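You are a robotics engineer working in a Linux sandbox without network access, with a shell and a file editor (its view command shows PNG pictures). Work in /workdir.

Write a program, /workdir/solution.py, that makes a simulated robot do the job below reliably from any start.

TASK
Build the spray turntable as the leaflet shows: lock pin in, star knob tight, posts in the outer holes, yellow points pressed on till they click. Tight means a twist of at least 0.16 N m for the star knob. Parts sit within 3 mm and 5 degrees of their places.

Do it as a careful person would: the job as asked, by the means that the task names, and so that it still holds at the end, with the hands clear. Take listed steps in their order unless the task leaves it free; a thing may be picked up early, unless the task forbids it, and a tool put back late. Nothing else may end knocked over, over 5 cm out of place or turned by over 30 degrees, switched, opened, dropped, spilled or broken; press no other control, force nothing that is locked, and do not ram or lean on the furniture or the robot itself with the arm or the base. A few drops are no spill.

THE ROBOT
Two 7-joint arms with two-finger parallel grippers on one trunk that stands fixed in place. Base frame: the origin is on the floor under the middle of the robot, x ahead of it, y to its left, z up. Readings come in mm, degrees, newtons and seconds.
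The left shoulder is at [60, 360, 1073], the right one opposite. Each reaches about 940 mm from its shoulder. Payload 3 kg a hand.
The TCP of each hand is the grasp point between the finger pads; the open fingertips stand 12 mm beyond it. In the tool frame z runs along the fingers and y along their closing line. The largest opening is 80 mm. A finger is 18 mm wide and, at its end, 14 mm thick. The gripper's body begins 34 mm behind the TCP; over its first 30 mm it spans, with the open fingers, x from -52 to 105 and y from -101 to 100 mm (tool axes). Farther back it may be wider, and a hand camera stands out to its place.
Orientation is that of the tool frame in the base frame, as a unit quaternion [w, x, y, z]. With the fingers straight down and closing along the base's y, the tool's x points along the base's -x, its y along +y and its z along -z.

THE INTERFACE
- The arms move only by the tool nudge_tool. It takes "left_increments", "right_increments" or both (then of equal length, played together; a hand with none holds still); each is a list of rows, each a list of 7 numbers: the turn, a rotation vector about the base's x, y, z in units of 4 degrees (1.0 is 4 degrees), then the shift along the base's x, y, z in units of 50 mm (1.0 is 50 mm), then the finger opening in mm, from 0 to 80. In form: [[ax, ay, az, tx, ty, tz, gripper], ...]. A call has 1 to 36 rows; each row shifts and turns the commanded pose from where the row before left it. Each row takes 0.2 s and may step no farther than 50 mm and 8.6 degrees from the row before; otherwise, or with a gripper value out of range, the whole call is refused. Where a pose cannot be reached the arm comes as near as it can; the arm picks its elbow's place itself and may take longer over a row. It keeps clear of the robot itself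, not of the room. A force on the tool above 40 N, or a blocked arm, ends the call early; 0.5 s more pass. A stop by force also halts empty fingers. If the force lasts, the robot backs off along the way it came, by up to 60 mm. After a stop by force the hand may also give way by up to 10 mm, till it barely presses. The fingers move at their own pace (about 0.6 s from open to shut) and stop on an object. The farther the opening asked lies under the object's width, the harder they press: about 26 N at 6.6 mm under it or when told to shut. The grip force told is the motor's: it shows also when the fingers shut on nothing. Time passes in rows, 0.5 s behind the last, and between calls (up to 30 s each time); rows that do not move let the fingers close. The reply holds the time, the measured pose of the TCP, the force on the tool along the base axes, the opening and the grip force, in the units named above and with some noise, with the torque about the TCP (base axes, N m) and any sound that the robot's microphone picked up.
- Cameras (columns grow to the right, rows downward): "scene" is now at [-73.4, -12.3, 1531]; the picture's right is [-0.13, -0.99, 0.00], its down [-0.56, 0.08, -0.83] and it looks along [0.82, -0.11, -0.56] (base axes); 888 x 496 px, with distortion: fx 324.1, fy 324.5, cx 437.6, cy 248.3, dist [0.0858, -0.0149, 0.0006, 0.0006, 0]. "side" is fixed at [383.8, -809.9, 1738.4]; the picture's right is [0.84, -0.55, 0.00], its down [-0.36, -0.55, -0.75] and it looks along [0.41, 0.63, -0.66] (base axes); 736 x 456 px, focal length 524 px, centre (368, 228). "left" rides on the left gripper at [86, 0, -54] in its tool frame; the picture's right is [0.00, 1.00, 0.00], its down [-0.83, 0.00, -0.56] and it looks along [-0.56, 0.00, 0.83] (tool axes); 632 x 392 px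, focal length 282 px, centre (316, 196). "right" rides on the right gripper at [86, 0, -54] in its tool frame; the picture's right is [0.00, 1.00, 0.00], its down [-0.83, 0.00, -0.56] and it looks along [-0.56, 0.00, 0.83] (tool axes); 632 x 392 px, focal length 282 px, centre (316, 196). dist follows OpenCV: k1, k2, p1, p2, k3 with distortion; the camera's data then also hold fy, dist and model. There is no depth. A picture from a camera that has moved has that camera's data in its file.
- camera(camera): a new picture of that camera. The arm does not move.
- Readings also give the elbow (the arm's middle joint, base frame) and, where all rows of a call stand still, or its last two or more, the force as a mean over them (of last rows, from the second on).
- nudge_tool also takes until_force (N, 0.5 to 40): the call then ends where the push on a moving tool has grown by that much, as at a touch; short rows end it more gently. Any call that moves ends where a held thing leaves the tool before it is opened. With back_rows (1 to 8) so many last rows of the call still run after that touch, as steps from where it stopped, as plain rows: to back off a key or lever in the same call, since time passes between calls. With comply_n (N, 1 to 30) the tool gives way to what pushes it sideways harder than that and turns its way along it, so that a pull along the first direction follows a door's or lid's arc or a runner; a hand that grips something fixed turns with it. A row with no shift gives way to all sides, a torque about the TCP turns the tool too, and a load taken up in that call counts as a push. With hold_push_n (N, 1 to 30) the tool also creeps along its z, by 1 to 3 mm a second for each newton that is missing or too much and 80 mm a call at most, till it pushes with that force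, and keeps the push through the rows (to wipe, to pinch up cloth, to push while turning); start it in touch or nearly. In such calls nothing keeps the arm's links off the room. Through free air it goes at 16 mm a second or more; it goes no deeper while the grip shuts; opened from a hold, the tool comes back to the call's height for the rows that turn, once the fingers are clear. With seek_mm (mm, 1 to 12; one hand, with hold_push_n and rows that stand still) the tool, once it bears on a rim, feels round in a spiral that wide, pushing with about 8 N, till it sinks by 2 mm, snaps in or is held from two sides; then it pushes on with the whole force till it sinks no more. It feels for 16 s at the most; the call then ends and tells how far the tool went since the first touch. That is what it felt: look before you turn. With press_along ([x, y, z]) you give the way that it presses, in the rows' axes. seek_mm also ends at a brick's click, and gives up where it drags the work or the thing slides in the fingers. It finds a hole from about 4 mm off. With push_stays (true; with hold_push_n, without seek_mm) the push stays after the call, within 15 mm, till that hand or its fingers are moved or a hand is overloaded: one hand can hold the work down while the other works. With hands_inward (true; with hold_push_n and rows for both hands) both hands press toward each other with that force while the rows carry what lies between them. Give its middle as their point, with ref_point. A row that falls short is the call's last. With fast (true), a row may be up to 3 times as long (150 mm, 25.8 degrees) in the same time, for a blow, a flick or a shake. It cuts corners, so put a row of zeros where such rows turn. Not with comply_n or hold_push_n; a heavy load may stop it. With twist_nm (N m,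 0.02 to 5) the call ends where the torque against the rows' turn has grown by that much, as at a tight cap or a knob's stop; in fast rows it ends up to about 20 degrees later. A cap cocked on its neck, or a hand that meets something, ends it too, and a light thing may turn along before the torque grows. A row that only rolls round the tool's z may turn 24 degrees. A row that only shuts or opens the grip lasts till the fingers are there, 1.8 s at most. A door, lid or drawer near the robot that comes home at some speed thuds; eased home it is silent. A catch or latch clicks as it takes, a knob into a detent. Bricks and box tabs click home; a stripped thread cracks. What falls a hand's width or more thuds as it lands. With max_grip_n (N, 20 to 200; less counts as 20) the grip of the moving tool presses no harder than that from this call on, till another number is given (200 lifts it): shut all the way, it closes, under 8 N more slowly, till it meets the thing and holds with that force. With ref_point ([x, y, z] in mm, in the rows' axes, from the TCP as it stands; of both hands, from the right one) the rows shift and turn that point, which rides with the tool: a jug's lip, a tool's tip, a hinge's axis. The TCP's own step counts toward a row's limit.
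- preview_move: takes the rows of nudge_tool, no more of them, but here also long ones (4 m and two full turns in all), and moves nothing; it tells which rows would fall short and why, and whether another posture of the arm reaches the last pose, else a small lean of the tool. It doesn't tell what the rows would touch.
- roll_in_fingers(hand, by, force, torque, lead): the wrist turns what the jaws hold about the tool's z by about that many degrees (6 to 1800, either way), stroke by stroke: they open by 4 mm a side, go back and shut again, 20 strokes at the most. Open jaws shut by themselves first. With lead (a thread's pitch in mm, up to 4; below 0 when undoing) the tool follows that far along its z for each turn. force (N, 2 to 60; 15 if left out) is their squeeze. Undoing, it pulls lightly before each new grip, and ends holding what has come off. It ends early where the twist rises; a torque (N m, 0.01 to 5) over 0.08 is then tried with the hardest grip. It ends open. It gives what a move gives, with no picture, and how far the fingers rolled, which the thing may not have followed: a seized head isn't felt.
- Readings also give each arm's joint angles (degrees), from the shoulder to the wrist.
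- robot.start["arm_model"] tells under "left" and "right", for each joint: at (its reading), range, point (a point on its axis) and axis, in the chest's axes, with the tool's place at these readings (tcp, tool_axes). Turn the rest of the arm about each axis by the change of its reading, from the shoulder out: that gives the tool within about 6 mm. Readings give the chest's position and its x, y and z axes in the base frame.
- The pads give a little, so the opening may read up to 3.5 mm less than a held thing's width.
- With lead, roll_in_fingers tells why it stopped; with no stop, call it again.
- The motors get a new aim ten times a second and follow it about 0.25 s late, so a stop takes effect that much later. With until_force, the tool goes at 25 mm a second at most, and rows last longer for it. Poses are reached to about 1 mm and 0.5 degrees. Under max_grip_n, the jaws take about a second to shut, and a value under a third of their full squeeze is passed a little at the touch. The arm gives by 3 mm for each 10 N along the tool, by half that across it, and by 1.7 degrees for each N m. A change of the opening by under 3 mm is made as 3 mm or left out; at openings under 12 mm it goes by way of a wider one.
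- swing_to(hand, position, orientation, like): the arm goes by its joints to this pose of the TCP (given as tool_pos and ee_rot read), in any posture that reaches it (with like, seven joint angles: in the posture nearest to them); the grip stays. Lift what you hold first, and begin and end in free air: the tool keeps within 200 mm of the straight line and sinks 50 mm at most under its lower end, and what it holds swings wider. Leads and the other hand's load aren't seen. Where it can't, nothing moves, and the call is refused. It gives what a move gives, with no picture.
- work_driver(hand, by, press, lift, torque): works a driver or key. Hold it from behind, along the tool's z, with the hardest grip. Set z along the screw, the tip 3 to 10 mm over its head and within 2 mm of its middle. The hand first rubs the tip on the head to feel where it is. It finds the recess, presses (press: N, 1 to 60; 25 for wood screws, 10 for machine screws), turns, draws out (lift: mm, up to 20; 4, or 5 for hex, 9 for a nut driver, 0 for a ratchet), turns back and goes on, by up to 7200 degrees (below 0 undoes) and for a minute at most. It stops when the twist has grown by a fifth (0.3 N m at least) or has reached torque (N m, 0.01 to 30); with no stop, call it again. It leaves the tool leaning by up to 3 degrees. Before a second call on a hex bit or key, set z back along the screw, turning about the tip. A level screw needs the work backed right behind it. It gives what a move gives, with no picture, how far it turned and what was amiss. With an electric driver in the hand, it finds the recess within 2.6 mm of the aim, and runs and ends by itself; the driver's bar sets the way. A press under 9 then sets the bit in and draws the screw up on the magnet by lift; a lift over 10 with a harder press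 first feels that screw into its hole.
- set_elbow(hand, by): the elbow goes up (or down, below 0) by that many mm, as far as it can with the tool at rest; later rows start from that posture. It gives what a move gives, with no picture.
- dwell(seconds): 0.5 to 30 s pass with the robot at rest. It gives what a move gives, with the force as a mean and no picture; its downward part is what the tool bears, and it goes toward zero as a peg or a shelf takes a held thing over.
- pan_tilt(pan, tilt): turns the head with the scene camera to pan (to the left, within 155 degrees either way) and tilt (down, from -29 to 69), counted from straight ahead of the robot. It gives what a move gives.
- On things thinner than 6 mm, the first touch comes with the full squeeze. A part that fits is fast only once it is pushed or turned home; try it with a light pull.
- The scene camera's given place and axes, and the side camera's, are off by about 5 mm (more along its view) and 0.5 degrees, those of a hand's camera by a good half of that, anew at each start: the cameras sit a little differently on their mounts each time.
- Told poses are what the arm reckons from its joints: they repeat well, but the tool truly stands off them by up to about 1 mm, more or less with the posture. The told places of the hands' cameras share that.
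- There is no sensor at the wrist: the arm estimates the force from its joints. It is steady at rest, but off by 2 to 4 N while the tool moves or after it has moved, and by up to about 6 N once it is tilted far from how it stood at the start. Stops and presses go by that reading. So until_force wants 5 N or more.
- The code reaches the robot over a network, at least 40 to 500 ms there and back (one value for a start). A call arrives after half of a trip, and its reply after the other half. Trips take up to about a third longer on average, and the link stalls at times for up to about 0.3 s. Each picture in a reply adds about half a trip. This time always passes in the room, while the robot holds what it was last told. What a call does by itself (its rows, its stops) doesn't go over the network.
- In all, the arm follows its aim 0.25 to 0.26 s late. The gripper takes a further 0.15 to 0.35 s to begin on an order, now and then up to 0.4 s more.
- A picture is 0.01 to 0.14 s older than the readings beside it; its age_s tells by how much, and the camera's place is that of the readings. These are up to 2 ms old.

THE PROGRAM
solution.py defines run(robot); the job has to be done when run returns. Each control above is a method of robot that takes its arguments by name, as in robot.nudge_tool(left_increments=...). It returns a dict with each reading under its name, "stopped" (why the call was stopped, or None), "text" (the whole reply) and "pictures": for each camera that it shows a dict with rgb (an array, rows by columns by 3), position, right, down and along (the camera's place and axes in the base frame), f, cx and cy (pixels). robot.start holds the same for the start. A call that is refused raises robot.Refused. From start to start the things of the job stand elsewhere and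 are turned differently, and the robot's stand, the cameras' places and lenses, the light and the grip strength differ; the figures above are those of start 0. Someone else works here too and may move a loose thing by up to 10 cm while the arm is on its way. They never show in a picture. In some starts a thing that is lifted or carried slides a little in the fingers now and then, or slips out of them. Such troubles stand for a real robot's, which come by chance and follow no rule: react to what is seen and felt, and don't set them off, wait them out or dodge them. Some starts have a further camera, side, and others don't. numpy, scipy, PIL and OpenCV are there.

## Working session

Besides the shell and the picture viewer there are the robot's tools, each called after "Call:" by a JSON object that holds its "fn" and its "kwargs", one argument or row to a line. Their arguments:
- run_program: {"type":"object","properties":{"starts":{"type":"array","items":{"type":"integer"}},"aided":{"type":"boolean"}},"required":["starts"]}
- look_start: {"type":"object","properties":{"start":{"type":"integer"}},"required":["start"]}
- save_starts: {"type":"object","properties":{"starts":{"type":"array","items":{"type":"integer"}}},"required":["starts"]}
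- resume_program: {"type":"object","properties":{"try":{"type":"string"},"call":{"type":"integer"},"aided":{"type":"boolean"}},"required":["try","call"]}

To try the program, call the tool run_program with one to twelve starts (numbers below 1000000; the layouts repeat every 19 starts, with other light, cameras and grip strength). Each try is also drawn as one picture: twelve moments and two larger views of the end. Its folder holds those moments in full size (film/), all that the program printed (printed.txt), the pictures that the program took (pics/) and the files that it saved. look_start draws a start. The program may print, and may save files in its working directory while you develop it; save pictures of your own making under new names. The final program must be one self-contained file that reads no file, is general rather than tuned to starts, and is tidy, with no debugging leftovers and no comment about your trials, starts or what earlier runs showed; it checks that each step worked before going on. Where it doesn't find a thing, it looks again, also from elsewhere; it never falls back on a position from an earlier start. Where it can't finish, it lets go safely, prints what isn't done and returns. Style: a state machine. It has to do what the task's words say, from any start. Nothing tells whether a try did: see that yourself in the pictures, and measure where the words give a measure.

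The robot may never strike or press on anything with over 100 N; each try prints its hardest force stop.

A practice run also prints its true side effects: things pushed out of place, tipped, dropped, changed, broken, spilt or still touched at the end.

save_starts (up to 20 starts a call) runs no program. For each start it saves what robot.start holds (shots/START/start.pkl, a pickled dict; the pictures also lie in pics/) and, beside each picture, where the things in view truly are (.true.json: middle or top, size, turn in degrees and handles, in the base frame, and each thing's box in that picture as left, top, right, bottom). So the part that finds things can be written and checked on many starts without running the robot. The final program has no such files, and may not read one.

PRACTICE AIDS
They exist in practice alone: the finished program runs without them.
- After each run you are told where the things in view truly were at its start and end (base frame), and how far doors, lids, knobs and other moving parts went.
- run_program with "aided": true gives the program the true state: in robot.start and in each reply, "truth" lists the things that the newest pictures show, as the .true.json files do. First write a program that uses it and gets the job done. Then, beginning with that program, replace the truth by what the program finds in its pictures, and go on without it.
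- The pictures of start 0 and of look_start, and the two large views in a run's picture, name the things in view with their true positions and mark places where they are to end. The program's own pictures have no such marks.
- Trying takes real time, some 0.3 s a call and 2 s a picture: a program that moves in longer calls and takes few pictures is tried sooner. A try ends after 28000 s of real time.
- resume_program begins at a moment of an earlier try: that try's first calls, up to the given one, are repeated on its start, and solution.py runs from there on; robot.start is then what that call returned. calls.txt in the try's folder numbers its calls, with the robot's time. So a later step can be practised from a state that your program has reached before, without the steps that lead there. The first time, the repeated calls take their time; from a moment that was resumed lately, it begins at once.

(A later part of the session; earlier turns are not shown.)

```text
start 26: the program ran to its end; ended at 1224 s after 633 calls; force stops 0; side effects: none; picture: runs/017_start26/film.png
truly, at the start (base frame, mm): nylon roller middle [575.0, 300.0, 990.0], turned -89.0 degrees; nylon roller middle [575.0, 242.0, 990.0], turned -89.0 degrees; nylon roller middle [575.0, 184.0, 990.0], turned -89.0 degrees; nylon roller middle [575.0, 126.0, 990.0], turned -89.0 degrees; bronze bushing middle [645.0, 300.0, 996.0], turned -90.0 degrees; platter middle [780.0, 230.0, 994.0], turned -90.0 degrees; long arm middle [705.0, -480.0, 985.0], turned 0.0 degrees; short arm middle [670.0, -420.0, 985.0], turned 0.0 degrees; thick washer middle [645.0, 242.0, 985.0], turned -90.0 degrees; lock pin middle [645.0, 115.0, 1000.0], turned -90.0 degrees; riser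 post middle [570.0, -360.0, 999.0], turned -90.0 degrees; riser post middle [626.0, -360.0, 999.0], turned -90.0 degrees; riser post middle [682.0, -360.0, 999.0], turned -90.0 degrees; riser post middle [738.0, -360.0, 999.0], turned -90.0 degrees; star knob middle [645.0, 177.0, 989.0], turned -90.0 degrees; cone point middle [570.0, -297.0, 993.0], turned -90.0 degrees
truly, at the end (base frame, mm): nylon roller middle [655.0, -24.0, 1008.0], turned 0.0 degrees; nylon roller middle [593.0, -85.0, 1008.0], turned 90.0 degrees; nylon roller middle [655.0, -148.0, 1008.0], turned 0.0 degrees; nylon roller middle [717.0, -86.0, 1008.0], turned -90.0 degrees; bronze bushing middle [655.0, -85.0, 1012.0], turned -101.0 degrees; platter middle [654.0, -86.0, 1040.0], turned -89.0 degrees; long arm middle [654.0, -86.0, 1049.0], turned 91.0 degrees; short arm middle [654.0, -86.0, 1049.0], turned 0.0 degrees; thick washer middle [654.0, -85.0, 1059.0], turned -100.0 degrees; lock pin middle [603.0, -137.0, 1023.0], turned -74.0 degrees; riser post middle [653.0, 47.0, 1066.0], turned -73.0 degrees; riser post middle [656.0, -218.0, 1066.0], turned -75.0 degrees; riser post middle [748.0, -86.0, 1066.0], turned -180.0 degrees; riser post middle [560.0, -86.0, 1065.0], turned -59.0 degrees; star knob middle [655.0, -85.0, 1075.0], turned -76.0 degrees; cone point middle [653.0, 47.0, 1097.0], turned -70.0 degrees
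0.02 -0.06] r [ 0.01  0.01 -0.  ]
[576 t1141 c0.0] insert inhand [-0.33  0.17 -0.1  -0.04 -0.13 -0.  ] seat [-2.2   0.12 -0.03] at [0.48 0.08 0.54] q [ 10.  10.   4. 102.  -1.  68.  -2.]
      #581 [] ['heard: snap'] [655.8, -217.2, 1092.6] [1.0, -0.1, 18.1]
[582 t1149 c0.0] click 
[585 t1154 c0.0] release 
      pic 586
      sight_host q0.49 d [-2.1  -0.2  -0.01] r [ 0.  0. -0.]
      verify q0.92 d [-0.2  -0.06  0.18] r [-0.16 -0.29 -0.  ]
point 3 clicked on: off by [-0.2 -0.1  0.2], share 0.92
[586 t1154 c0.1] verify 
[586 t1154 c0.0] choose == point 4 clicked on: right cost 6.8 grip [-0.52  0.   15.95] yaw 1 lean 10 -> yaw 30 lean 10 mounting True
      pic 589
      approach q0.91 d [-1.45 -0.07 -0.  ] r [ 0. -0. -0.]
[589 t1158 c0.2] approach err [  84.6  -344.07 -103.52] tilt 0
[597 t1172 c0.0] grasp w 23.0 gf 40 q [  6.  22.  -1. 103.  -1.  45.   6.]
[600 t1179 c0.1] carry 
      pic 601
      sight_held q0.83 d [1.16 0.88 0.52] r [ 0.32 -0.49  0.  ]
      sight_host q0.66 d [-1.46  0.55 -0.02] r [ 0. -0. -0.]
[605 t1184 c0.1] align inhand [-1.35  0.17 -0.28 -0.03 -0.58  0.01] seat [-1.46  0.55 -0.02]
      #606 ['until_force'] ["stopped in row 11 (right hand): the force on the tool changed by as much as was asked; the commanded pose now lies on the row's line, as far along as the tool got"] [557.8, -86.4, 1096.9] [-0.1, -1.0, 1.1]
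      pic 607
      sight_held q0.80 d [ 0.29  0.12 -0.15] r [ 0.04 -0.11 -0.  ]
[607 t1187 c0.0] insert inhand [-1.59  0.13 -0.09 -0.01 -0.69  0.  ] seat [-1.46  0.55 -0.02] at [0.27 0.05 0.84] q [ 17.  -3.  11. 120.   1.  52.  -2.]
      #614 [] ['heard: snap'] [558.2, -85.8, 1095.4] [-1.4, -2.6, 19.1]
[615 t1198 c0.1] click 
[618 t1203 c0.0] release 
      pic 619
      sight_host q0.49 d [-1.69 -0.06 -0.01] r [-0. -0. -0.]
      verify q0.93 d [ 0.06 -0.03 -0.05] r [-0.17 -0.53  0.  ]
point 4 clicked on: off by [ 0.1 -0.  -0.1], share 0.93
[619 t1203 c0.1] verify 
[619 t1203 c0.0] choose 
      pic 623
      pic 627
      pic 631
inspect post 1 in its outer hole: [ 0.1 -1.   0.3] 0.78
inspect post 2 in its outer hole: [0.2 0.1 0.6] 0.89
inspect post 3 in its outer hole: [-1.7 -1.2  0.5] 0.70
inspect post 4 in its outer hole: [-1.8 -0.8  0.5] 0.46
inspect point 1 clicked on: [-0.6 -1.3  0. ] 0.88
inspect point 2 clicked on: [-0.2 -0.3  0.9] 0.96
inspect point 3 clicked on: [-2.4 -1.   0.6] 0.89
inspect point 4 clicked on: [-1.5 -0.1  0.5] 0.96
[631 t1218 c0.7] inspect 
[633 t1224 c0.1] finish 
the turntable is built

start 28: the program ran to its end; ended at 1146 s after 690 calls; force stops 0; side effects: none; picture: runs/017_start28/film.png
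truly, at the start (base frame, mm): nylon roller middle [525.0, 300.0, 990.0], turned -89.0 degrees; nylon roller middle [525.0, 242.0, 990.0], turned -89.0 degrees; nylon roller middle [525.0, 184.0, 990.0], turned -89.0 degrees; nylon roller middle [525.0, 126.0, 990.0], turned -89.0 degrees; bronze bushing middle [595.0, 300.0, 996.0], turned -90.0 degrees; platter middle [730.0, 230.0, 994.0], turned -90.0 degrees; long arm middle [655.0, -480.0, 985.0], turned 0.0 degrees; short arm middle [620.0, -420.0, 985.0], turned 0.0 degrees; thick washer middle [595.0, 242.0, 985.0], turned -90.0 degrees; lock pin middle [595.0, 115.0, 1000.0], turned -90.0 degrees; riser post middle [520.0, -360.0, 999.0], turned -90.0 degrees; riser post middle [576.0, -360.0, 999.0], turned -90.0 degrees; riser post middle [632.0, -360.0, 999.0], turned -90.0 degrees; riser post middle [688.0, -360.0, 999.0], turned -90.0 degrees; star knob middle [595.0, 177.0, 989.0], turned -90.0 degrees; cone point middle [520.0, -297.0, 993.0], turned -90.0 degrees
truly, at the end (base frame, mm): nylon roller middle [605.0, -147.0, 1008.0], turned 180.0 degrees; nylon roller middle [544.0, -85.0, 1008.0], turned 90.0 degrees; nylon roller middle [605.0, -23.0, 1008.0], turned -180.0 degrees; nylon roller middle [668.0, -85.0, 1008.0], turned -90.0 degrees; bronze bushing middle [606.0, -85.0, 1012.0], turned -129.0 degrees; platter middle [606.0, -86.0, 1040.0], turned -90.0 degrees; long arm middle [606.0, -86.0, 1048.0], turned 90.0 degrees; short arm middle [606.0, -86.0, 1048.0], turned 0.0 degrees; thick washer middle [605.0, -85.0, 1059.0], turned -112.0 degrees; lock pin middle [554.0, -137.0, 1023.0], turned -104.0 degrees; riser post middle [699.0, -86.0, 1065.0], turned -75.0 degrees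; riser post middle [606.0, -218.0, 1065.0], turned -75.0 degrees; riser post middle [605.0, 46.0, 1065.0], turned -60.0 degrees; riser post middle [512.0, -85.0, 1065.0], turned -60.0 degrees; star knob middle [605.0, -85.0, 1075.0], turned -109.0 degrees; cone point middle [699.0, -86.0, 1097.0], turned -68.0 degrees
 0.06 -0.11] r [ 0.01 -0.09 -0.  ]
[637 t1080 c0.0] insert inhand [-0.74  0.12 -0.12  0.03 -0.38  0.  ] seat [ 0.91 -1.13  0.  ] at [0.46 0.13 0.93] q [ -4.   2.  19. 113.  -1.  66.   0.]
      #642 [] ['heard: snap'] [605.7, -217.6, 1092.5] [-1.4, 0.7, 18.4]
[643 t1087 c0.0] click 
[646 t1092 c0.0] release 
      pic 647
      sight_host q0.88 d [ 0.98 -0.93  0.01] r [ 0.  0. -0.]
      verify q0.91 d [-0.12 -0.04  0.35] r [ 0.05 -0.14 -0.  ]
point 3 clicked on: off by [-0.1 -0.   0.4], share 0.91
[647 t1092 c0.1] verify 
[647 t1092 c0.0] choose == point 4 clicked on: right cost 5.4 grip [-0.96  0.   15.42] yaw -1 lean 10 -> yaw 30 lean 10 mounting True
      pic 650
      approach q0.93 d [0.1  1.42 0.  ] r [ 0. -0. -0.]
[650 t1095 c0.1] approach err [ -10.74 -209.71 -104.02] tilt 0
[657 t1105 c0.0] grasp w 23.2 gf 30 q [-10.  15.  17. 115.  -9.  41.  13.]
[660 t1112 c0.1] carry 
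      pic 661
      sight_held q0.93 d [0.6  0.36 0.71] r [ 0.12 -0.13 -0.  ]
      sight_host q0.67 d [ 0.48 -0.75  0.01] r [ 0. -0. -0.]
[663 t1114 c0.1] align inhand [-0.76  0.   -0.59 -0.04 -0.17  0.01] seat [ 0.48 -0.75  0.01]
      #664 ['until_force'] ["stopped in row 11 (right hand): the force on the tool changed by as much as was asked; the commanded pose now lies on the row's line, as far along as the tool got"] [510.2, -86.1, 1095.9] [-1.5, 0.3, 0.7]
      pic 665
      sight_held q0.86 d [0.04 0.   0.01] r [ 0.06 -0.07 -0.  ]
[665 t1116 c0.0] insert inhand [-0.77 -0.02 -0.59 -0.06 -0.27  0.01] seat [ 0.48 -0.75  0.01] at [ 0.47 -0.14  1.21] q [  3. -11.  28. 129.   6.  51.  -3.]
      #671 [] ['heard: snap'] [510.5, -85.7, 1094.4] [-1.4, 0.3, 16.2]
[672 t1124 c0.0] click 
[675 t1128 c0.0] release 
      pic 676
      sight_host q0.78 d [ 0.92 -0.62  0.01] r [-0. -0. -0.]
      verify q0.91 d [ 0.01 -0.01  0.19] r [ 0.09 -0.31 -0.  ]
point 4 clicked on: off by [ 0.  -0.   0.2], share 0.91
[676 t1128 c0.1] verify 
[676 t1128 c0.0] choose 
      pic 680
      pic 684
      pic 688
inspect post 1 in its outer hole: [ 0.9 -1.   0.6] 0.79
inspect post 2 in its outer hole: [ 0.2 -0.8  0.9] 0.83
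inspect post 3 in its outer hole: [ 0.6 -1.2  0.8] 0.97
inspect post 4 in its outer hole: [ 0.9 -0.5  0.5] 0.71
inspect point 1 clicked on: [ 0.7 -1.2  0.3] 0.92
inspect point 2 clicked on: [ 0.1 -1.   0.9] 0.97
inspect point 3 clicked on: [ 0.6 -1.3  0.5] 0.93
inspect point 4 clicked on: [ 0.7 -0.5  0.9] 0.96
[688 t1141 c0.7] inspect 
[690 t1146 c0.1] finish 
the turntable is built

start 29: the program ran to its end; ended at 1345 s after 672 calls; force stops 0; side effects: none; picture: runs/017_start29/film.png
truly, at the start (base frame, mm): nylon roller middle [525.0, 250.0, 990.0], turned -89.0 degrees; nylon roller middle [525.0, 192.0, 990.0], turned -89.0 degrees; nylon roller middle [525.0, 134.0, 990.0], turned -89.0 degrees; nylon roller middle [525.0, 76.0, 990.0], turned -89.0 degrees; bronze bushing middle [595.0, 250.0, 996.0], turned -90.0 degrees; platter middle [730.0, 180.0, 994.0], turned -90.0 degrees; long arm middle [655.0, -530.0, 985.0], turned 0.0 degrees; short arm middle [620.0, -470.0, 985.0], turned 0.0 degrees; thick washer middle [595.0, 192.0, 985.0], turned -90.0 degrees; lock pin middle [595.0, 65.0, 1000.0], turned -90.0 degrees; riser post middle [520.0, -410.0, 999.0], turned -90.0 degrees; riser post middle [576.0, -410.0, 999.0], turned -90.0 degrees; riser post middle [632.0, -410.0, 999.0], turned -90.0 degrees; riser post middle [688.0, -410.0, 999.0], turned -90.0 degrees; star knob middle [595.0, 127.0, 989.0], turned -90.0 degrees; cone point middle [520.0, -347.0, 993.0], turned -90.0 degrees
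truly, at the end (base frame, mm): nylon roller middle [543.0, -135.0, 1008.0], turned 91.0 degrees; nylon roller middle [605.0, -197.0, 1008.0], turned 0.0 degrees; nylon roller middle [605.0, -73.0, 1008.0], turned 0.0 degrees; nylon roller middle [667.0, -135.0, 1008.0], turned -90.0 degrees; bronze bushing middle [605.0, -135.0, 1012.0], turned -129.0 degrees; platter middle [604.0, -134.0, 1040.0], turned -89.0 degrees; long arm middle [605.0, -134.0, 1048.0], turned 91.0 degrees; short arm middle [605.0, -134.0, 1048.0], turned 1.0 degrees; thick washer middle [605.0, -135.0, 1059.0], turned -118.0 degrees; lock pin middle [553.0, -187.0, 1023.0], turned -119.0 degrees; riser post middle [607.0, -267.0, 1065.0], turned -165.0 degrees; riser post middle [603.0, -2.0, 1065.0], turned -149.0 degrees; riser post middle [511.0, -137.0, 1065.0], turned -59.0 degrees; riser post middle [699.0, -133.0, 1065.0], turned -164.0 degrees; star knob middle [605.0, -135.0, 1075.0], turned -109.0 degrees; cone point middle [699.0, -133.0, 1097.0], turned -75.0 degrees
.   0.  64.  -6.]
      #618 [] ['heard: snap'] [608.3, -265.5, 1091.9] [-0.6, -0.9, 11.5]
[619 t1262 c0.0] click 
[622 t1267 c0.0] release 
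      pic 623
      sight_host q0.89 d [1.34 1.1  0.01] r [-0. -0. -0.]
      verify q0.80 d [-0.5  -0.12  0.87] r [-0.01  0.13 -0.01]
point 3 clicked on: off by [-0.5 -0.1  0.9], share 0.80
[623 t1267 c0.1] verify 
[623 t1267 c0.0] choose == point 4 clicked on: right cost 6.8 grip [-0.52  0.   15.95] yaw 5 lean 10 -> yaw 31 lean 10 mounting True
      pic 626
      approach q0.65 d [-0.75 -0.54  0.  ] r [-0.  0. -0.]
[626 t1272 c0.2] approach err [  -8.8  -213.6  -104.62] tilt 0
[632 t1284 c0.0] grasp w 23.1 gf 34 q [ -3.  14.   4. 115.   0.  41.  -5.]
[635 t1291 c0.1] carry 
      pic 636
      sight_held q0.69 d [-0.26 -0.31  1.22] r [-0.13  0.25  0.  ]
      sight_held q0.91 d [-0.89 -0.7   1.7 ] r [-0.15 -0.09  0.  ]
      sight_host q0.61 d [1.99 1.3  0.05] r [-0. -0. -0.]
      pic 640
      sight_held q0.90 d [0. 0. 0.] r [-0.02  0.01  0.  ]
      sight_host q0.64 d [1.65 0.95 0.04] r [ 0. -0. -0.]
[645 t1303 c0.2] align inhand [ 0.81 -0.08 -1.87  0.18  0.02 -0.03] seat [1.65 0.95 0.04]
      #646 ['until_force'] ["stopped in row 11 (right hand): the force on the tool changed by as much as was asked; the commanded pose now lies on the row's line, as far along as the tool got"] [512.4, -136.3, 1095.6] [0.8, -0.9, 1.1]
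      pic 647
      sight_held q0.83 d [-0.22 -0.15  0.04] r [-0.09  0.08  0.  ]
[647 t1306 c0.0] insert inhand [ 1.03 -0.09 -1.95  0.21  0.14 -0.04] seat [1.65 0.95 0.04] at [-0.58 -0.18  1.95] q [ 10. -14.  15. 132.   6.  51. -10.]
      #653 [] ['heard: snap'] [513.0, -135.7, 1094.0] [-2.1, -0.3, 17.8]
[654 t1317 c0.0] click 
[657 t1322 c0.0] release 
      pic 658
      sight_host q0.76 d [2.18 1.15 0.02] r [ 0. -0. -0.]
      verify q0.79 d [-0.43 -0.14  0.83] r [ 0.02 -0.17 -0.  ]
point 4 clicked on: off by [-0.4 -0.1  0.8], share 0.79
[658 t1322 c0.1] verify 
[658 t1322 c0.0] choose 
      pic 662
      pic 666
      pic 670
inspect post 1 in its outer hole: [2.6 0.8 1.1] 0.83
inspect post 2 in its outer hole: [1.5 1.6 1.1] 0.84
inspect post 3 in its outer hole: [1.1 0.2 1.2] 0.82
inspect post 4 in its outer hole: [2.  0.5 0.4] 0.48
inspect point 1 clicked on: [1.4 0.7 1.2] 0.87
inspect point 2 clicked on: [0.7 0.6 2.1] 0.91
inspect point 3 clicked on: [0.5 0.7 1.4] 0.90
inspect point 4 clicked on: [1.3 0.7 1. ] 0.92
[670 t1339 c0.7] inspect 
[672 t1345 c0.1] finish 
the turntable is built

start 30: the program ran to its end; ended at 2003 s after 1006 calls; force stops 0; side effects: none; picture: runs/017_start30/film.png
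truly, at the start (base frame, mm): nylon roller middle [675.0, 350.0, 990.0], turned -89.0 degrees; nylon roller middle [675.0, 292.0, 990.0], turned -89.0 degrees; nylon roller middle [675.0, 234.0, 990.0], turned -89.0 degrees; nylon roller middle [675.0, 176.0, 990.0], turned -89.0 degrees; bronze bushing middle [745.0, 350.0, 996.0], turned -90.0 degrees; platter middle [880.0, 280.0, 994.0], turned -90.0 degrees; long arm middle [805.0, -430.0, 985.0], turned 0.0 degrees; short arm middle [770.0, -370.0, 985.0], turned 0.0 degrees; thick washer middle [745.0, 292.0, 985.0], turned -90.0 degrees; lock pin middle [745.0, 165.0, 1000.0], turned -90.0 degrees; riser post middle [670.0, -310.0, 999.0], turned -90.0 degrees; riser post middle [726.0, -310.0, 999.0], turned -90.0 degrees; riser post middle [782.0, -310.0, 999.0], turned -90.0 degrees; riser post middle [838.0, -310.0, 999.0], turned -90.0 degrees; star knob middle [745.0, 227.0, 989.0], turned -90.0 degrees; cone point middle [670.0, -247.0, 993.0], turned -90.0 degrees
truly, at the end (base frame, mm): nylon roller middle [818.0, -36.0, 1008.0], turned 90.0 degrees; nylon roller middle [693.0, -36.0, 1008.0], turned -90.0 degrees; nylon roller middle [755.0, -99.0, 1008.0], turned 0.0 degrees; nylon roller middle [756.0, 26.0, 1008.0], turned 180.0 degrees; bronze bushing middle [755.0, -37.0, 1012.0], turned -126.0 degrees; platter middle [756.0, -36.0, 1040.0], turned -91.0 degrees; long arm middle [755.0, -37.0, 1048.0], turned 89.0 degrees; short arm middle [755.0, -36.0, 1048.0], turned 179.0 degrees; thick washer middle [755.0, -37.0, 1059.0], turned -122.0 degrees; lock pin middle [703.0, -88.0, 1023.0], turned -102.0 degrees; riser post middle [753.0, -169.0, 1065.0], turned -76.0 degrees; riser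 post middle [849.0, -38.0, 1065.0], turned -56.0 degrees; riser post middle [757.0, 96.0, 1065.0], turned -105.0 degrees; riser post middle [661.0, -35.0, 1065.0], turned -91.0 degrees; star knob middle [755.0, -36.0, 1075.0], turned -122.0 degrees; cone point middle [849.0, -38.0, 1097.0], turned -69.0 degrees
.80 d [-0.19 -0.19  0.15] r [-0.06  0.2  -0.  ]
      sight_host q0.68 d [ 0.86 -1.36  0.  ] r [ 0. -0. -0.]
[950 t1912 c0.1] align inhand [ 0.18 -0.14 -0.15  0.01  0.21 -0.  ] seat [ 0.86 -1.36  0.  ]
      pic 952
      sight_held q0.79 d [-0.2  -0.11  0.13] r [-0.05  0.13 -0.  ]
[952 t1915 c0.0] insert inhand [ 0.38 -0.19 -0.28  0.02  0.35 -0.  ] seat [ 0.86 -1.36  0.  ] at [-0.53  0.43  0.93] q [10. 32.  7. 70. -4. 78.  3.]
      #958 [] ['heard: snap'] [754.1, -168.2, 1092.2] [-0.7, -0.3, 18.2]
[959 t1926 c0.1] click 
[962 t1931 c0.0] release 
      pic 963
      sight_host q0.78 d [ 0.81 -1.7   0.01] r [-0. -0. -0.]
      verify q0.88 d [-0.26 -0.11  0.48] r [ 0.02 -0.07 -0.  ]
point 3 clicked on: off by [-0.3 -0.1  0.5], share 0.88
[963 t1931 c0.1] verify 
[963 t1931 c0.1] choose == point 4 clicked on: right cost 7.3 grip [-0.52  0.   15.95] yaw 12 lean 10 -> yaw 29 lean 10 mounting True
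      pic 966
      approach q0.81 d [-0.07 -0.18  0.  ] r [ 0.  0. -0.]
[966 t1936 c0.2] approach err [  -9.4  -209.3  -104.27] tilt 0
[971 t1946 c0.0] grasp w 22.6 gf 44 q [ 5. 44.  5. 68. -3. 59. -2.]
[974 t1954 c0.1] carry 
      pic 975
      sight_held q0.90 d [-0.15 -0.33  0.82] r [ 0.    0.03 -0.  ]
      sight_host q0.70 d [1.12 0.15 0.02] r [ 0. -0. -0.]
[980 t1961 c0.1] align inhand [ 0.14 -0.22 -0.86 -0.02  0.02  0.  ] seat [1.12 0.15 0.02]
      pic 982
      sight_held q0.90 d [-0.29 -0.17  0.1 ] r [ 0.   -0.04 -0.  ]
[982 t1964 c0.0] insert inhand [ 0.46 -0.22 -1.02 -0.   -0.02  0.  ] seat [1.12 0.15 0.02] at [-0.37  0.01  1.29] q [17. 18. 13. 94. -5. 58.  2.]
      #987 [] ['heard: snap'] [661.0, -33.7, 1094.9] [0.0, 0.0, 14.5]
[988 t1974 c0.0] click 
[991 t1979 c0.0] release 
      pic 992
      sight_host q0.86 d [ 1.28 -0.08  0.01] r [-0. -0. -0.]
      verify q0.91 d [-0.07 -0.21  0.36] r [ 0.1  -0.39 -0.  ]
point 4 clicked on: off by [-0.1 -0.2  0.4], share 0.91
[992 t1979 c0.0] verify 
[992 t1979 c0.0] choose 
      pic 996
      pic 1000
      pic 1004
inspect post 1 in its outer hole: [ 1.7 -1.5  0.9] 0.85
inspect post 2 in its outer hole: [ 1.6 -0.4  0.7] 0.90
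inspect post 3 in its outer hole: [ 0.7 -2.   1. ] 0.89
inspect post 4 in its outer hole: [ 0.5 -0.5  0.6] 0.67
inspect point 1 clicked on: [ 1.7 -1.3  0.3] 0.83
inspect point 2 clicked on: [ 0.7 -1.1  1.2] 0.96
inspect point 3 clicked on: [ 0.5 -2.   0.5] 0.91
inspect point 4 clicked on: [ 0.1 -0.6  1. ] 0.94
[1004 t1996 c0.6] inspect 
[1006 t2003 c0.1] finish 
the turntable is built

start 31: the program ran to its end; ended at 989 s after 598 calls; force stops 0; side effects: none; picture: runs/017_start31/film.png
truly, at the start (base frame, mm): nylon roller middle [625.0, 350.0, 990.0], turned -89.0 degrees; nylon roller middle [625.0, 292.0, 990.0], turned -89.0 degrees; nylon roller middle [625.0, 234.0, 990.0], turned -89.0 degrees; nylon roller middle [625.0, 176.0, 990.0], turned -89.0 degrees; bronze bushing middle [695.0, 350.0, 996.0], turned -90.0 degrees; platter middle [830.0, 280.0, 994.0], turned -90.0 degrees; long arm middle [755.0, -430.0, 985.0], turned 0.0 degrees; short arm middle [720.0, -370.0, 985.0], turned 0.0 degrees; thick washer middle [695.0, 292.0, 985.0], turned -90.0 degrees; lock pin middle [695.0, 165.0, 1000.0], turned -90.0 degrees; riser post middle [620.0, -310.0, 999.0], turned -90.0 degrees; riser post middle [676.0, -310.0, 999.0], turned -90.0 degrees; riser post middle [732.0, -310.0, 999.0], turned -90.0 degrees; riser post middle [788.0, -310.0, 999.0], turned -90.0 degrees; star knob middle [695.0, 227.0, 989.0], turned -90.0 degrees; cone point middle [620.0, -247.0, 993.0], turned -90.0 degrees
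truly, at the end (base frame, mm): nylon roller middle [705.0, 28.0, 1008.0], turned 180.0 degrees; nylon roller middle [705.0, -97.0, 1008.0], turned 0.0 degrees; nylon roller middle [643.0, -34.0, 1008.0], turned 90.0 degrees; nylon roller middle [767.0, -34.0, 1008.0], turned 90.0 degrees; bronze bushing middle [705.0, -35.0, 1012.0], turned -116.0 degrees; platter middle [705.0, -34.0, 1040.0], turned -90.0 degrees; long arm middle [705.0, -34.0, 1049.0], turned 90.0 degrees; short arm middle [705.0, -34.0, 1049.0], turned 0.0 degrees; thick washer middle [704.0, -34.0, 1060.0], turned -120.0 degrees; lock pin middle [653.0, -86.0, 1023.0], turned -95.0 degrees; riser post middle [620.0, -310.0, 999.0], turned -90.0 degrees; riser post middle [676.0, -310.0, 999.0], turned -90.0 degrees; riser post middle [732.0, -310.0, 999.0], turned -90.0 degrees; riser post middle [788.0, -310.0, 999.0], turned -90.0 degrees; star knob middle [705.0, -34.0, 1077.0], turned 32.0 degrees; cone point middle [620.0, -247.0, 993.0], turned -90.0 degrees
02] yaw 0.11 left [-1.5  -0.82 -4.26 -0.38  0.05  0.31] right [-0.97 -1.01 -2.58 -0.28 -0.2   0.21]
[512 t888 c0.1] choose 
no grasp suits the star knob as it lies
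[512 t888 c0.1] drag 
      pic 516
      pic 520
      pic 524
[524 t902 c0.6] survey 

  SEARCH  missing []
    base [705.21 -34.05 976.02] yaw 0.11 left [-1.5  -0.82 -4.26 -0.38  0.05  0.31] right [-0.97 -1.01 -2.58 -0.28 -0.2   0.21]
[524 t902 c0.1] choose 
no grasp suits the star knob as it lies
[524 t902 c0.1] drag 
      pic 528
      pic 532
      pic 536
[536 t916 c0.5] survey 

  SEARCH  missing []
    base [705.21 -34.05 976.02] yaw 0.11 left [-1.5  -0.82 -4.26 -0.38  0.05  0.31] right [-0.97 -1.01 -2.58 -0.28 -0.2   0.21]
[536 t916 c0.1] choose 
no grasp suits the star knob as it lies
[536 t916 c0.1] drag 
      pic 540
      pic 544
      pic 548
[548 t929 c0.5] survey 

  SEARCH  missing []
    base [705.21 -34.05 976.02] yaw 0.11 left [-1.5  -0.82 -4.26 -0.38  0.05  0.31] right [-0.97 -1.01 -2.58 -0.28 -0.2   0.21]
[548 t929 c0.1] choose 
no grasp suits the star knob as it lies
[548 t929 c0.1] drag 
      pic 552
      pic 556
      pic 560
[560 t943 c0.6] survey 

  SEARCH  missing []
    base [705.21 -34.05 976.02] yaw 0.11 left [-1.5  -0.82 -4.26 -0.38  0.05  0.31] right [-0.97 -1.01 -2.58 -0.28 -0.2   0.21]
[560 t943 c0.1] choose 
no grasp suits the star knob as it lies
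[560 t943 c0.1] drag 
      pic 564
      pic 568
      pic 572
[572 t955 c0.5] survey 

  SEARCH  missing []
    base [705.21 -34.05 976.02] yaw 0.11 left [-1.5  -0.82 -4.26 -0.38  0.05  0.31] right [-0.97 -1.01 -2.58 -0.28 -0.2   0.21]
[572 t955 c0.1] choose 
no grasp suits the star knob as it lies
[572 t955 c0.1] drag 
      pic 576
      pic 580
      pic 584
[584 t970 c0.7] survey 

  SEARCH  missing []
    base [705.21 -34.05 976.02] yaw 0.11 left [-1.5  -0.82 -4.26 -0.38  0.05  0.31] right [-0.97 -1.01 -2.58 -0.28 -0.2   0.21]
[584 t970 c0.1] choose 
no grasp suits the star knob as it lies
[584 t970 c0.1] drag 
      pic 588
      pic 592
      pic 596
[596 t983 c0.5] survey 

  SEARCH  missing []
    base [705.21 -34.05 976.02] yaw 0.11 left [-1.5  -0.82 -4.26 -0.38  0.05  0.31] right [-0.97 -1.01 -2.58 -0.28 -0.2   0.21]
giving up: star knob tight did not work in 14 tries
[598 t989 c0.1] finish 
not done: star knob tight; post 1 in its outer hole; post 2 in its outer hole; post 3 in its outer hole; post 4 in its outer hole; point 1 clicked on; point 2 clicked on; point 3 clicked on; point 4 clicked on

start 33: the program ran to its end; ended at 1856 s after 1100 calls; force stops 0; side effects: none; picture: runs/017_start33/film.png
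truly, at the start (base frame, mm): nylon roller middle [525.0, 250.0, 990.0], turned -89.0 degrees; nylon roller middle [525.0, 192.0, 990.0], turned -89.0 degrees; nylon roller middle [525.0, 134.0, 990.0], turned -89.0 degrees; nylon roller middle [525.0, 76.0, 990.0], turned -89.0 degrees; bronze bushing middle [595.0, 250.0, 996.0], turned -90.0 degrees; platter middle [730.0, 180.0, 994.0], turned -90.0 degrees; long arm middle [655.0, -530.0, 985.0], turned 0.0 degrees; short arm middle [620.0, -470.0, 985.0], turned 0.0 degrees; thick washer middle [595.0, 192.0, 985.0], turned -90.0 degrees; lock pin middle [595.0, 65.0, 1000.0], turned -90.0 degrees; riser post middle [520.0, -410.0, 999.0], turned -90.0 degrees; riser post middle [576.0, -410.0, 999.0], turned -90.0 degrees; riser post middle [632.0, -410.0, 999.0], turned -90.0 degrees; riser post middle [688.0, -410.0, 999.0], turned -90.0 degrees; star knob middle [595.0, 127.0, 989.0], turned -90.0 degrees; cone point middle [520.0, -347.0, 993.0], turned -90.0 degrees
truly, at the end (base frame, mm): nylon roller middle [542.0, -135.0, 1008.0], turned -90.0 degrees; nylon roller middle [604.0, -198.0, 1008.0], turned 179.0 degrees; nylon roller middle [604.0, -74.0, 1008.0], turned -1.0 degrees; nylon roller middle [666.0, -136.0, 1008.0], turned 89.0 degrees; bronze bushing middle [604.0, -135.0, 1012.0], turned -111.0 degrees; platter middle [603.0, -135.0, 1040.0], turned -89.0 degrees; long arm middle [603.0, -135.0, 1049.0], turned 92.0 degrees; short arm middle [603.0, -135.0, 1049.0], turned 1.0 degrees; thick washer middle [603.0, -135.0, 1059.0], turned -121.0 degrees; lock pin middle [552.0, -187.0, 1023.0], turned -124.0 degrees; riser post middle [510.0, -136.0, 1065.0], turned -59.0 degrees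; riser post middle [599.0, -3.0, 1066.0], turned -147.0 degrees; riser post middle [599.0, -269.0, 1080.0], turned 89.0 degrees; riser post middle [697.0, -134.0, 1066.0], turned -88.0 degrees; star knob middle [604.0, -136.0, 1075.0], turned -68.0 degrees; cone point middle [697.0, -134.0, 1097.0], turned -75.0 degrees
2 -0.  ] seat [0. 0. 0.]
      #1076 ['until_force'] ["stopped in row 5 (right hand): the force on the tool changed by as much as was asked; the commanded pose now lies on the row's line, as far along as the tool got"] [604.2, -264.5, 1107.8] [1.1, 2.0, 0.6]
      #1077 ['until_force'] ["stopped in row 7 (right hand): the force on the tool changed by as much as was asked; the commanded pose now lies on the row's line, as far along as the tool got"] [604.1, -264.4, 1107.8] [1.4, 1.7, 0.6]
      #1078 ['hold_push_n', 'seek_mm', 'press_along'] ['the right tool went since the first touch: [-1.0, -0.9, -0.4]'] [602.9, -265.4, 1107.2] [2.6, 2.2, 7.7]
      pic 1079
      sight_held q0.64 d [-0.02 -0.04  0.33] r [-0.31  0.08 -0.01]
      sight_held q0.76 d [-0.33 -1.16  0.07] r [-6.75  2.   -0.13]
the point stopped 12.5 mm short of its seat
[1080 t1816 c0.2] insert inhand [-0.61  0.05  0.72 -0.47  6.92  0.03] seat [0. 0. 0.] at [-1.05  0.62 13.76] q [  8.  -1.   2. 114.  -0.  66. -64.]
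      pic 1081
      sight_held q0.75 d [-0.02  0.04  0.01] r [ 0.03 -0.01  0.  ]
[1081 t1816 c0.1] align inhand [-0. -0.  0.  0.  0.  0.] seat [0. 0. 0.]
[1086 t1822 c0.1] carry 
      pic 1087
      sight_held q0.83 d [ 0.02 -0.   -0.02] r [ 0.01  0.07 -0.  ]
      sight_host q0.17 d [ 0.1  -0.98  0.01] r [ 0.  0. -0.]
[1091 t1827 c0.1] align inhand [-0.03 -0.02  0.03 -0.03  0.07  0.  ] seat [0. 0. 0.]
      #1092 ['until_force'] ["stopped in row 5 (right hand): the force on the tool changed by as much as was asked; the commanded pose now lies on the row's line, as far along as the tool got"] [600.0, -267.3, 1107.8] [1.4, 0.4, 0.7]
      #1093 ['until_force'] ["stopped in row 7 (right hand): the force on the tool changed by as much as was asked; the commanded pose now lies on the row's line, as far along as the tool got"] [600.3, -267.2, 1107.8] [1.7, 0.6, 1.4]
      #1094 ['hold_push_n', 'seek_mm', 'press_along'] ['the right tool went since the first touch: [-0.5, -1.4, -0.1]'] [600.0, -268.6, 1107.5] [1.3, 3.8, 7.0]
      pic 1095
      sight_held q0.85 d [-0.03  0.07 -0.07] r [ 0.06 -0.15  0.  ]
the point stopped 12.7 mm short of its seat
insert: the point does not go home
      #1097 ['until_force'] ["stopped in row 3 (right hand): the force on the tool changed by as much as was asked; the commanded pose now lies on the row's line, as far along as the tool got"] [599.5, -269.1, 1107.7] [0.6, 1.2, 0.7]
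[1100 t1856 c0.1] finish 
not done: point 3 clicked on; point 4 clicked on

start 35: the program ran to its end; ended at 1147 s after 692 calls; force stops 0; side effects: none; picture: runs/017_start35/film.png
truly, at the start (base frame, mm): nylon roller middle [575.0, 400.0, 990.0], turned -89.0 degrees; nylon roller middle [575.0, 342.0, 990.0], turned -89.0 degrees; nylon roller middle [575.0, 284.0, 990.0], turned -89.0 degrees; nylon roller middle [575.0, 226.0, 990.0], turned -89.0 degrees; bronze bushing middle [645.0, 400.0, 996.0], turned -90.0 degrees; platter middle [780.0, 330.0, 994.0], turned -90.0 degrees; long arm middle [705.0, -380.0, 985.0], turned 0.0 degrees; short arm middle [670.0, -320.0, 985.0], turned 0.0 degrees; thick washer middle [645.0, 342.0, 985.0], turned -90.0 degrees; lock pin middle [645.0, 215.0, 1000.0], turned -90.0 degrees; riser post middle [570.0, -260.0, 999.0], turned -90.0 degrees; riser post middle [626.0, -260.0, 999.0], turned -90.0 degrees; riser post middle [682.0, -260.0, 999.0], turned -90.0 degrees; riser post middle [738.0, -260.0, 999.0], turned -90.0 degrees; star knob middle [645.0, 277.0, 989.0], turned -90.0 degrees; cone point middle [570.0, -197.0, 993.0], turned -90.0 degrees
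truly, at the end (base frame, mm): nylon roller middle [655.0, 77.0, 1008.0], turned 0.0 degrees; nylon roller middle [717.0, 15.0, 1008.0], turned 90.0 degrees; nylon roller middle [655.0, -47.0, 1008.0], turned 0.0 degrees; nylon roller middle [593.0, 15.0, 1008.0], turned 90.0 degrees; bronze bushing middle [655.0, 15.0, 1012.0], turned -133.0 degrees; platter middle [655.0, 16.0, 1040.0], turned -90.0 degrees; long arm middle [655.0, 15.0, 1049.0], turned 90.0 degrees; short arm middle [655.0, 16.0, 1048.0], turned 180.0 degrees; thick washer middle [655.0, 16.0, 1059.0], turned -121.0 degrees; lock pin middle [603.0, -37.0, 1023.0], turned -90.0 degrees; riser post middle [749.0, 16.0, 1066.0], turned -58.0 degrees; riser post middle [655.0, 147.0, 1066.0], turned -60.0 degrees; riser post middle [655.0, -117.0, 1066.0], turned -75.0 degrees; riser post middle [561.0, 15.0, 1065.0], turned -135.0 degrees; star knob middle [655.0, 15.0, 1075.0], turned -74.0 degrees; cone point middle [749.0, 16.0, 1097.0], turned -93.0 degrees
    sight_held q0.88 d [ 0.11 -0.1   0.75] r [-0.15  0.26  0.  ]
      sight_host q0.69 d [1.91 0.99 0.04] r [ 0. -0. -0.]
[632 t1074 c0.1] align inhand [-0.11 -0.14 -0.75 -0.    0.3   0.  ] seat [1.91 0.99 0.04]
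      pic 634
      sight_held q0.87 d [-0.19 -0.06  0.17] r [-0.06  0.1   0.  ]
[634 t1076 c0.0] insert inhand [ 0.05 -0.1  -0.92 -0.    0.42  0.  ] seat [1.91 0.99 0.04] at [-0.23  0.23  1.15] q [ 4. 17. 21. 94. -6. 70. -3.]
      #640 [] ['heard: snap'] [656.2, -116.0, 1090.7] [0.9, 1.1, 18.0]
[641 t1084 c0.0] click 
[644 t1088 c0.0] release 
      pic 645
      sight_host q0.90 d [2.29 1.29 0.02] r [ 0. -0. -0.]
      verify q0.90 d [-0.18 -0.16  0.55] r [-0.09 -0.03 -0.  ]
point 3 clicked on: off by [-0.2 -0.2  0.6], share 0.90
[645 t1088 c0.1] verify 
[645 t1088 c0.0] choose == point 4 clicked on: right cost 5.4 grip [-0.52  0.   15.95] yaw 68 lean 10 -> yaw 29 lean 10 mounting True
      pic 648
      approach q0.89 d [-0.51 -0.79  0.  ] r [ 0. -0. -0.]
[648 t1091 c0.2] approach err [  -9.57 -211.79 -103.98] tilt 0
[657 t1104 c0.0] grasp w 22.7 gf 26 q [ -8.  30.  24.  94.  -4.  53. -53.]
[660 t1111 c0.1] carry 
      pic 661
      sight_held q0.93 d [ 0.01 -0.15  0.65] r [-0.05  0.1  -0.  ]
      sight_host q0.64 d [ 1.34 -0.65  0.02] r [ 0. -0. -0.]
[666 t1116 c0.1] align inhand [-0.08 -0.14 -0.64 -0.01  0.11  0.  ] seat [ 1.34 -0.65  0.02]
      pic 668
      sight_held q0.86 d [-0.17 -0.11  0.05] r [-0.03  0.05 -0.  ]
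[668 t1118 c0.0] insert inhand [ 0.1  -0.15 -0.73 -0.    0.17  0.  ] seat [ 1.34 -0.65  0.02] at [-0.2  -0.06  0.98] q [  9.   8.  29. 108.  -7.  54.  12.]
      #673 [] ['heard: snap'] [562.1, 15.9, 1095.1] [0.4, 0.1, 17.1]
[674 t1125 c0.0] click 
[677 t1129 c0.0] release 
      pic 678
      sight_host q0.88 d [1.3  0.34 0.01] r [-0. -0.  0.]
      verify q0.92 d [-0.09 -0.08  0.34] r [-0.01 -0.34 -0.  ]
point 4 clicked on: off by [-0.1 -0.1  0.3], share 0.92
[678 t1129 c0.1] verify 
[678 t1129 c0.0] choose 
      pic 682
      pic 686
      pic 690
inspect post 1 in its outer hole: [1.8 2.3 0.8] 0.80
inspect post 2 in its outer hole: [0.1 1.4 0.9] 0.94
inspect post 3 in its outer hole: [2.2 0.8 0.9] 0.91
inspect post 4 in its outer hole: [ 1.  -1.2  2. ] 0.69
inspect point 1 clicked on: [1.7 2.5 0.5] 0.89
inspect point 2 clicked on: [-0.3  1.1  1.1] 0.94
inspect point 3 clicked on: [2.1 0.6 0.4] 0.91
inspect point 4 clicked on: [0.7 0.1 0.8] 0.94
[690 t1141 c0.7] inspect 
[692 t1147 c0.1] finish 
the turntable is built
```

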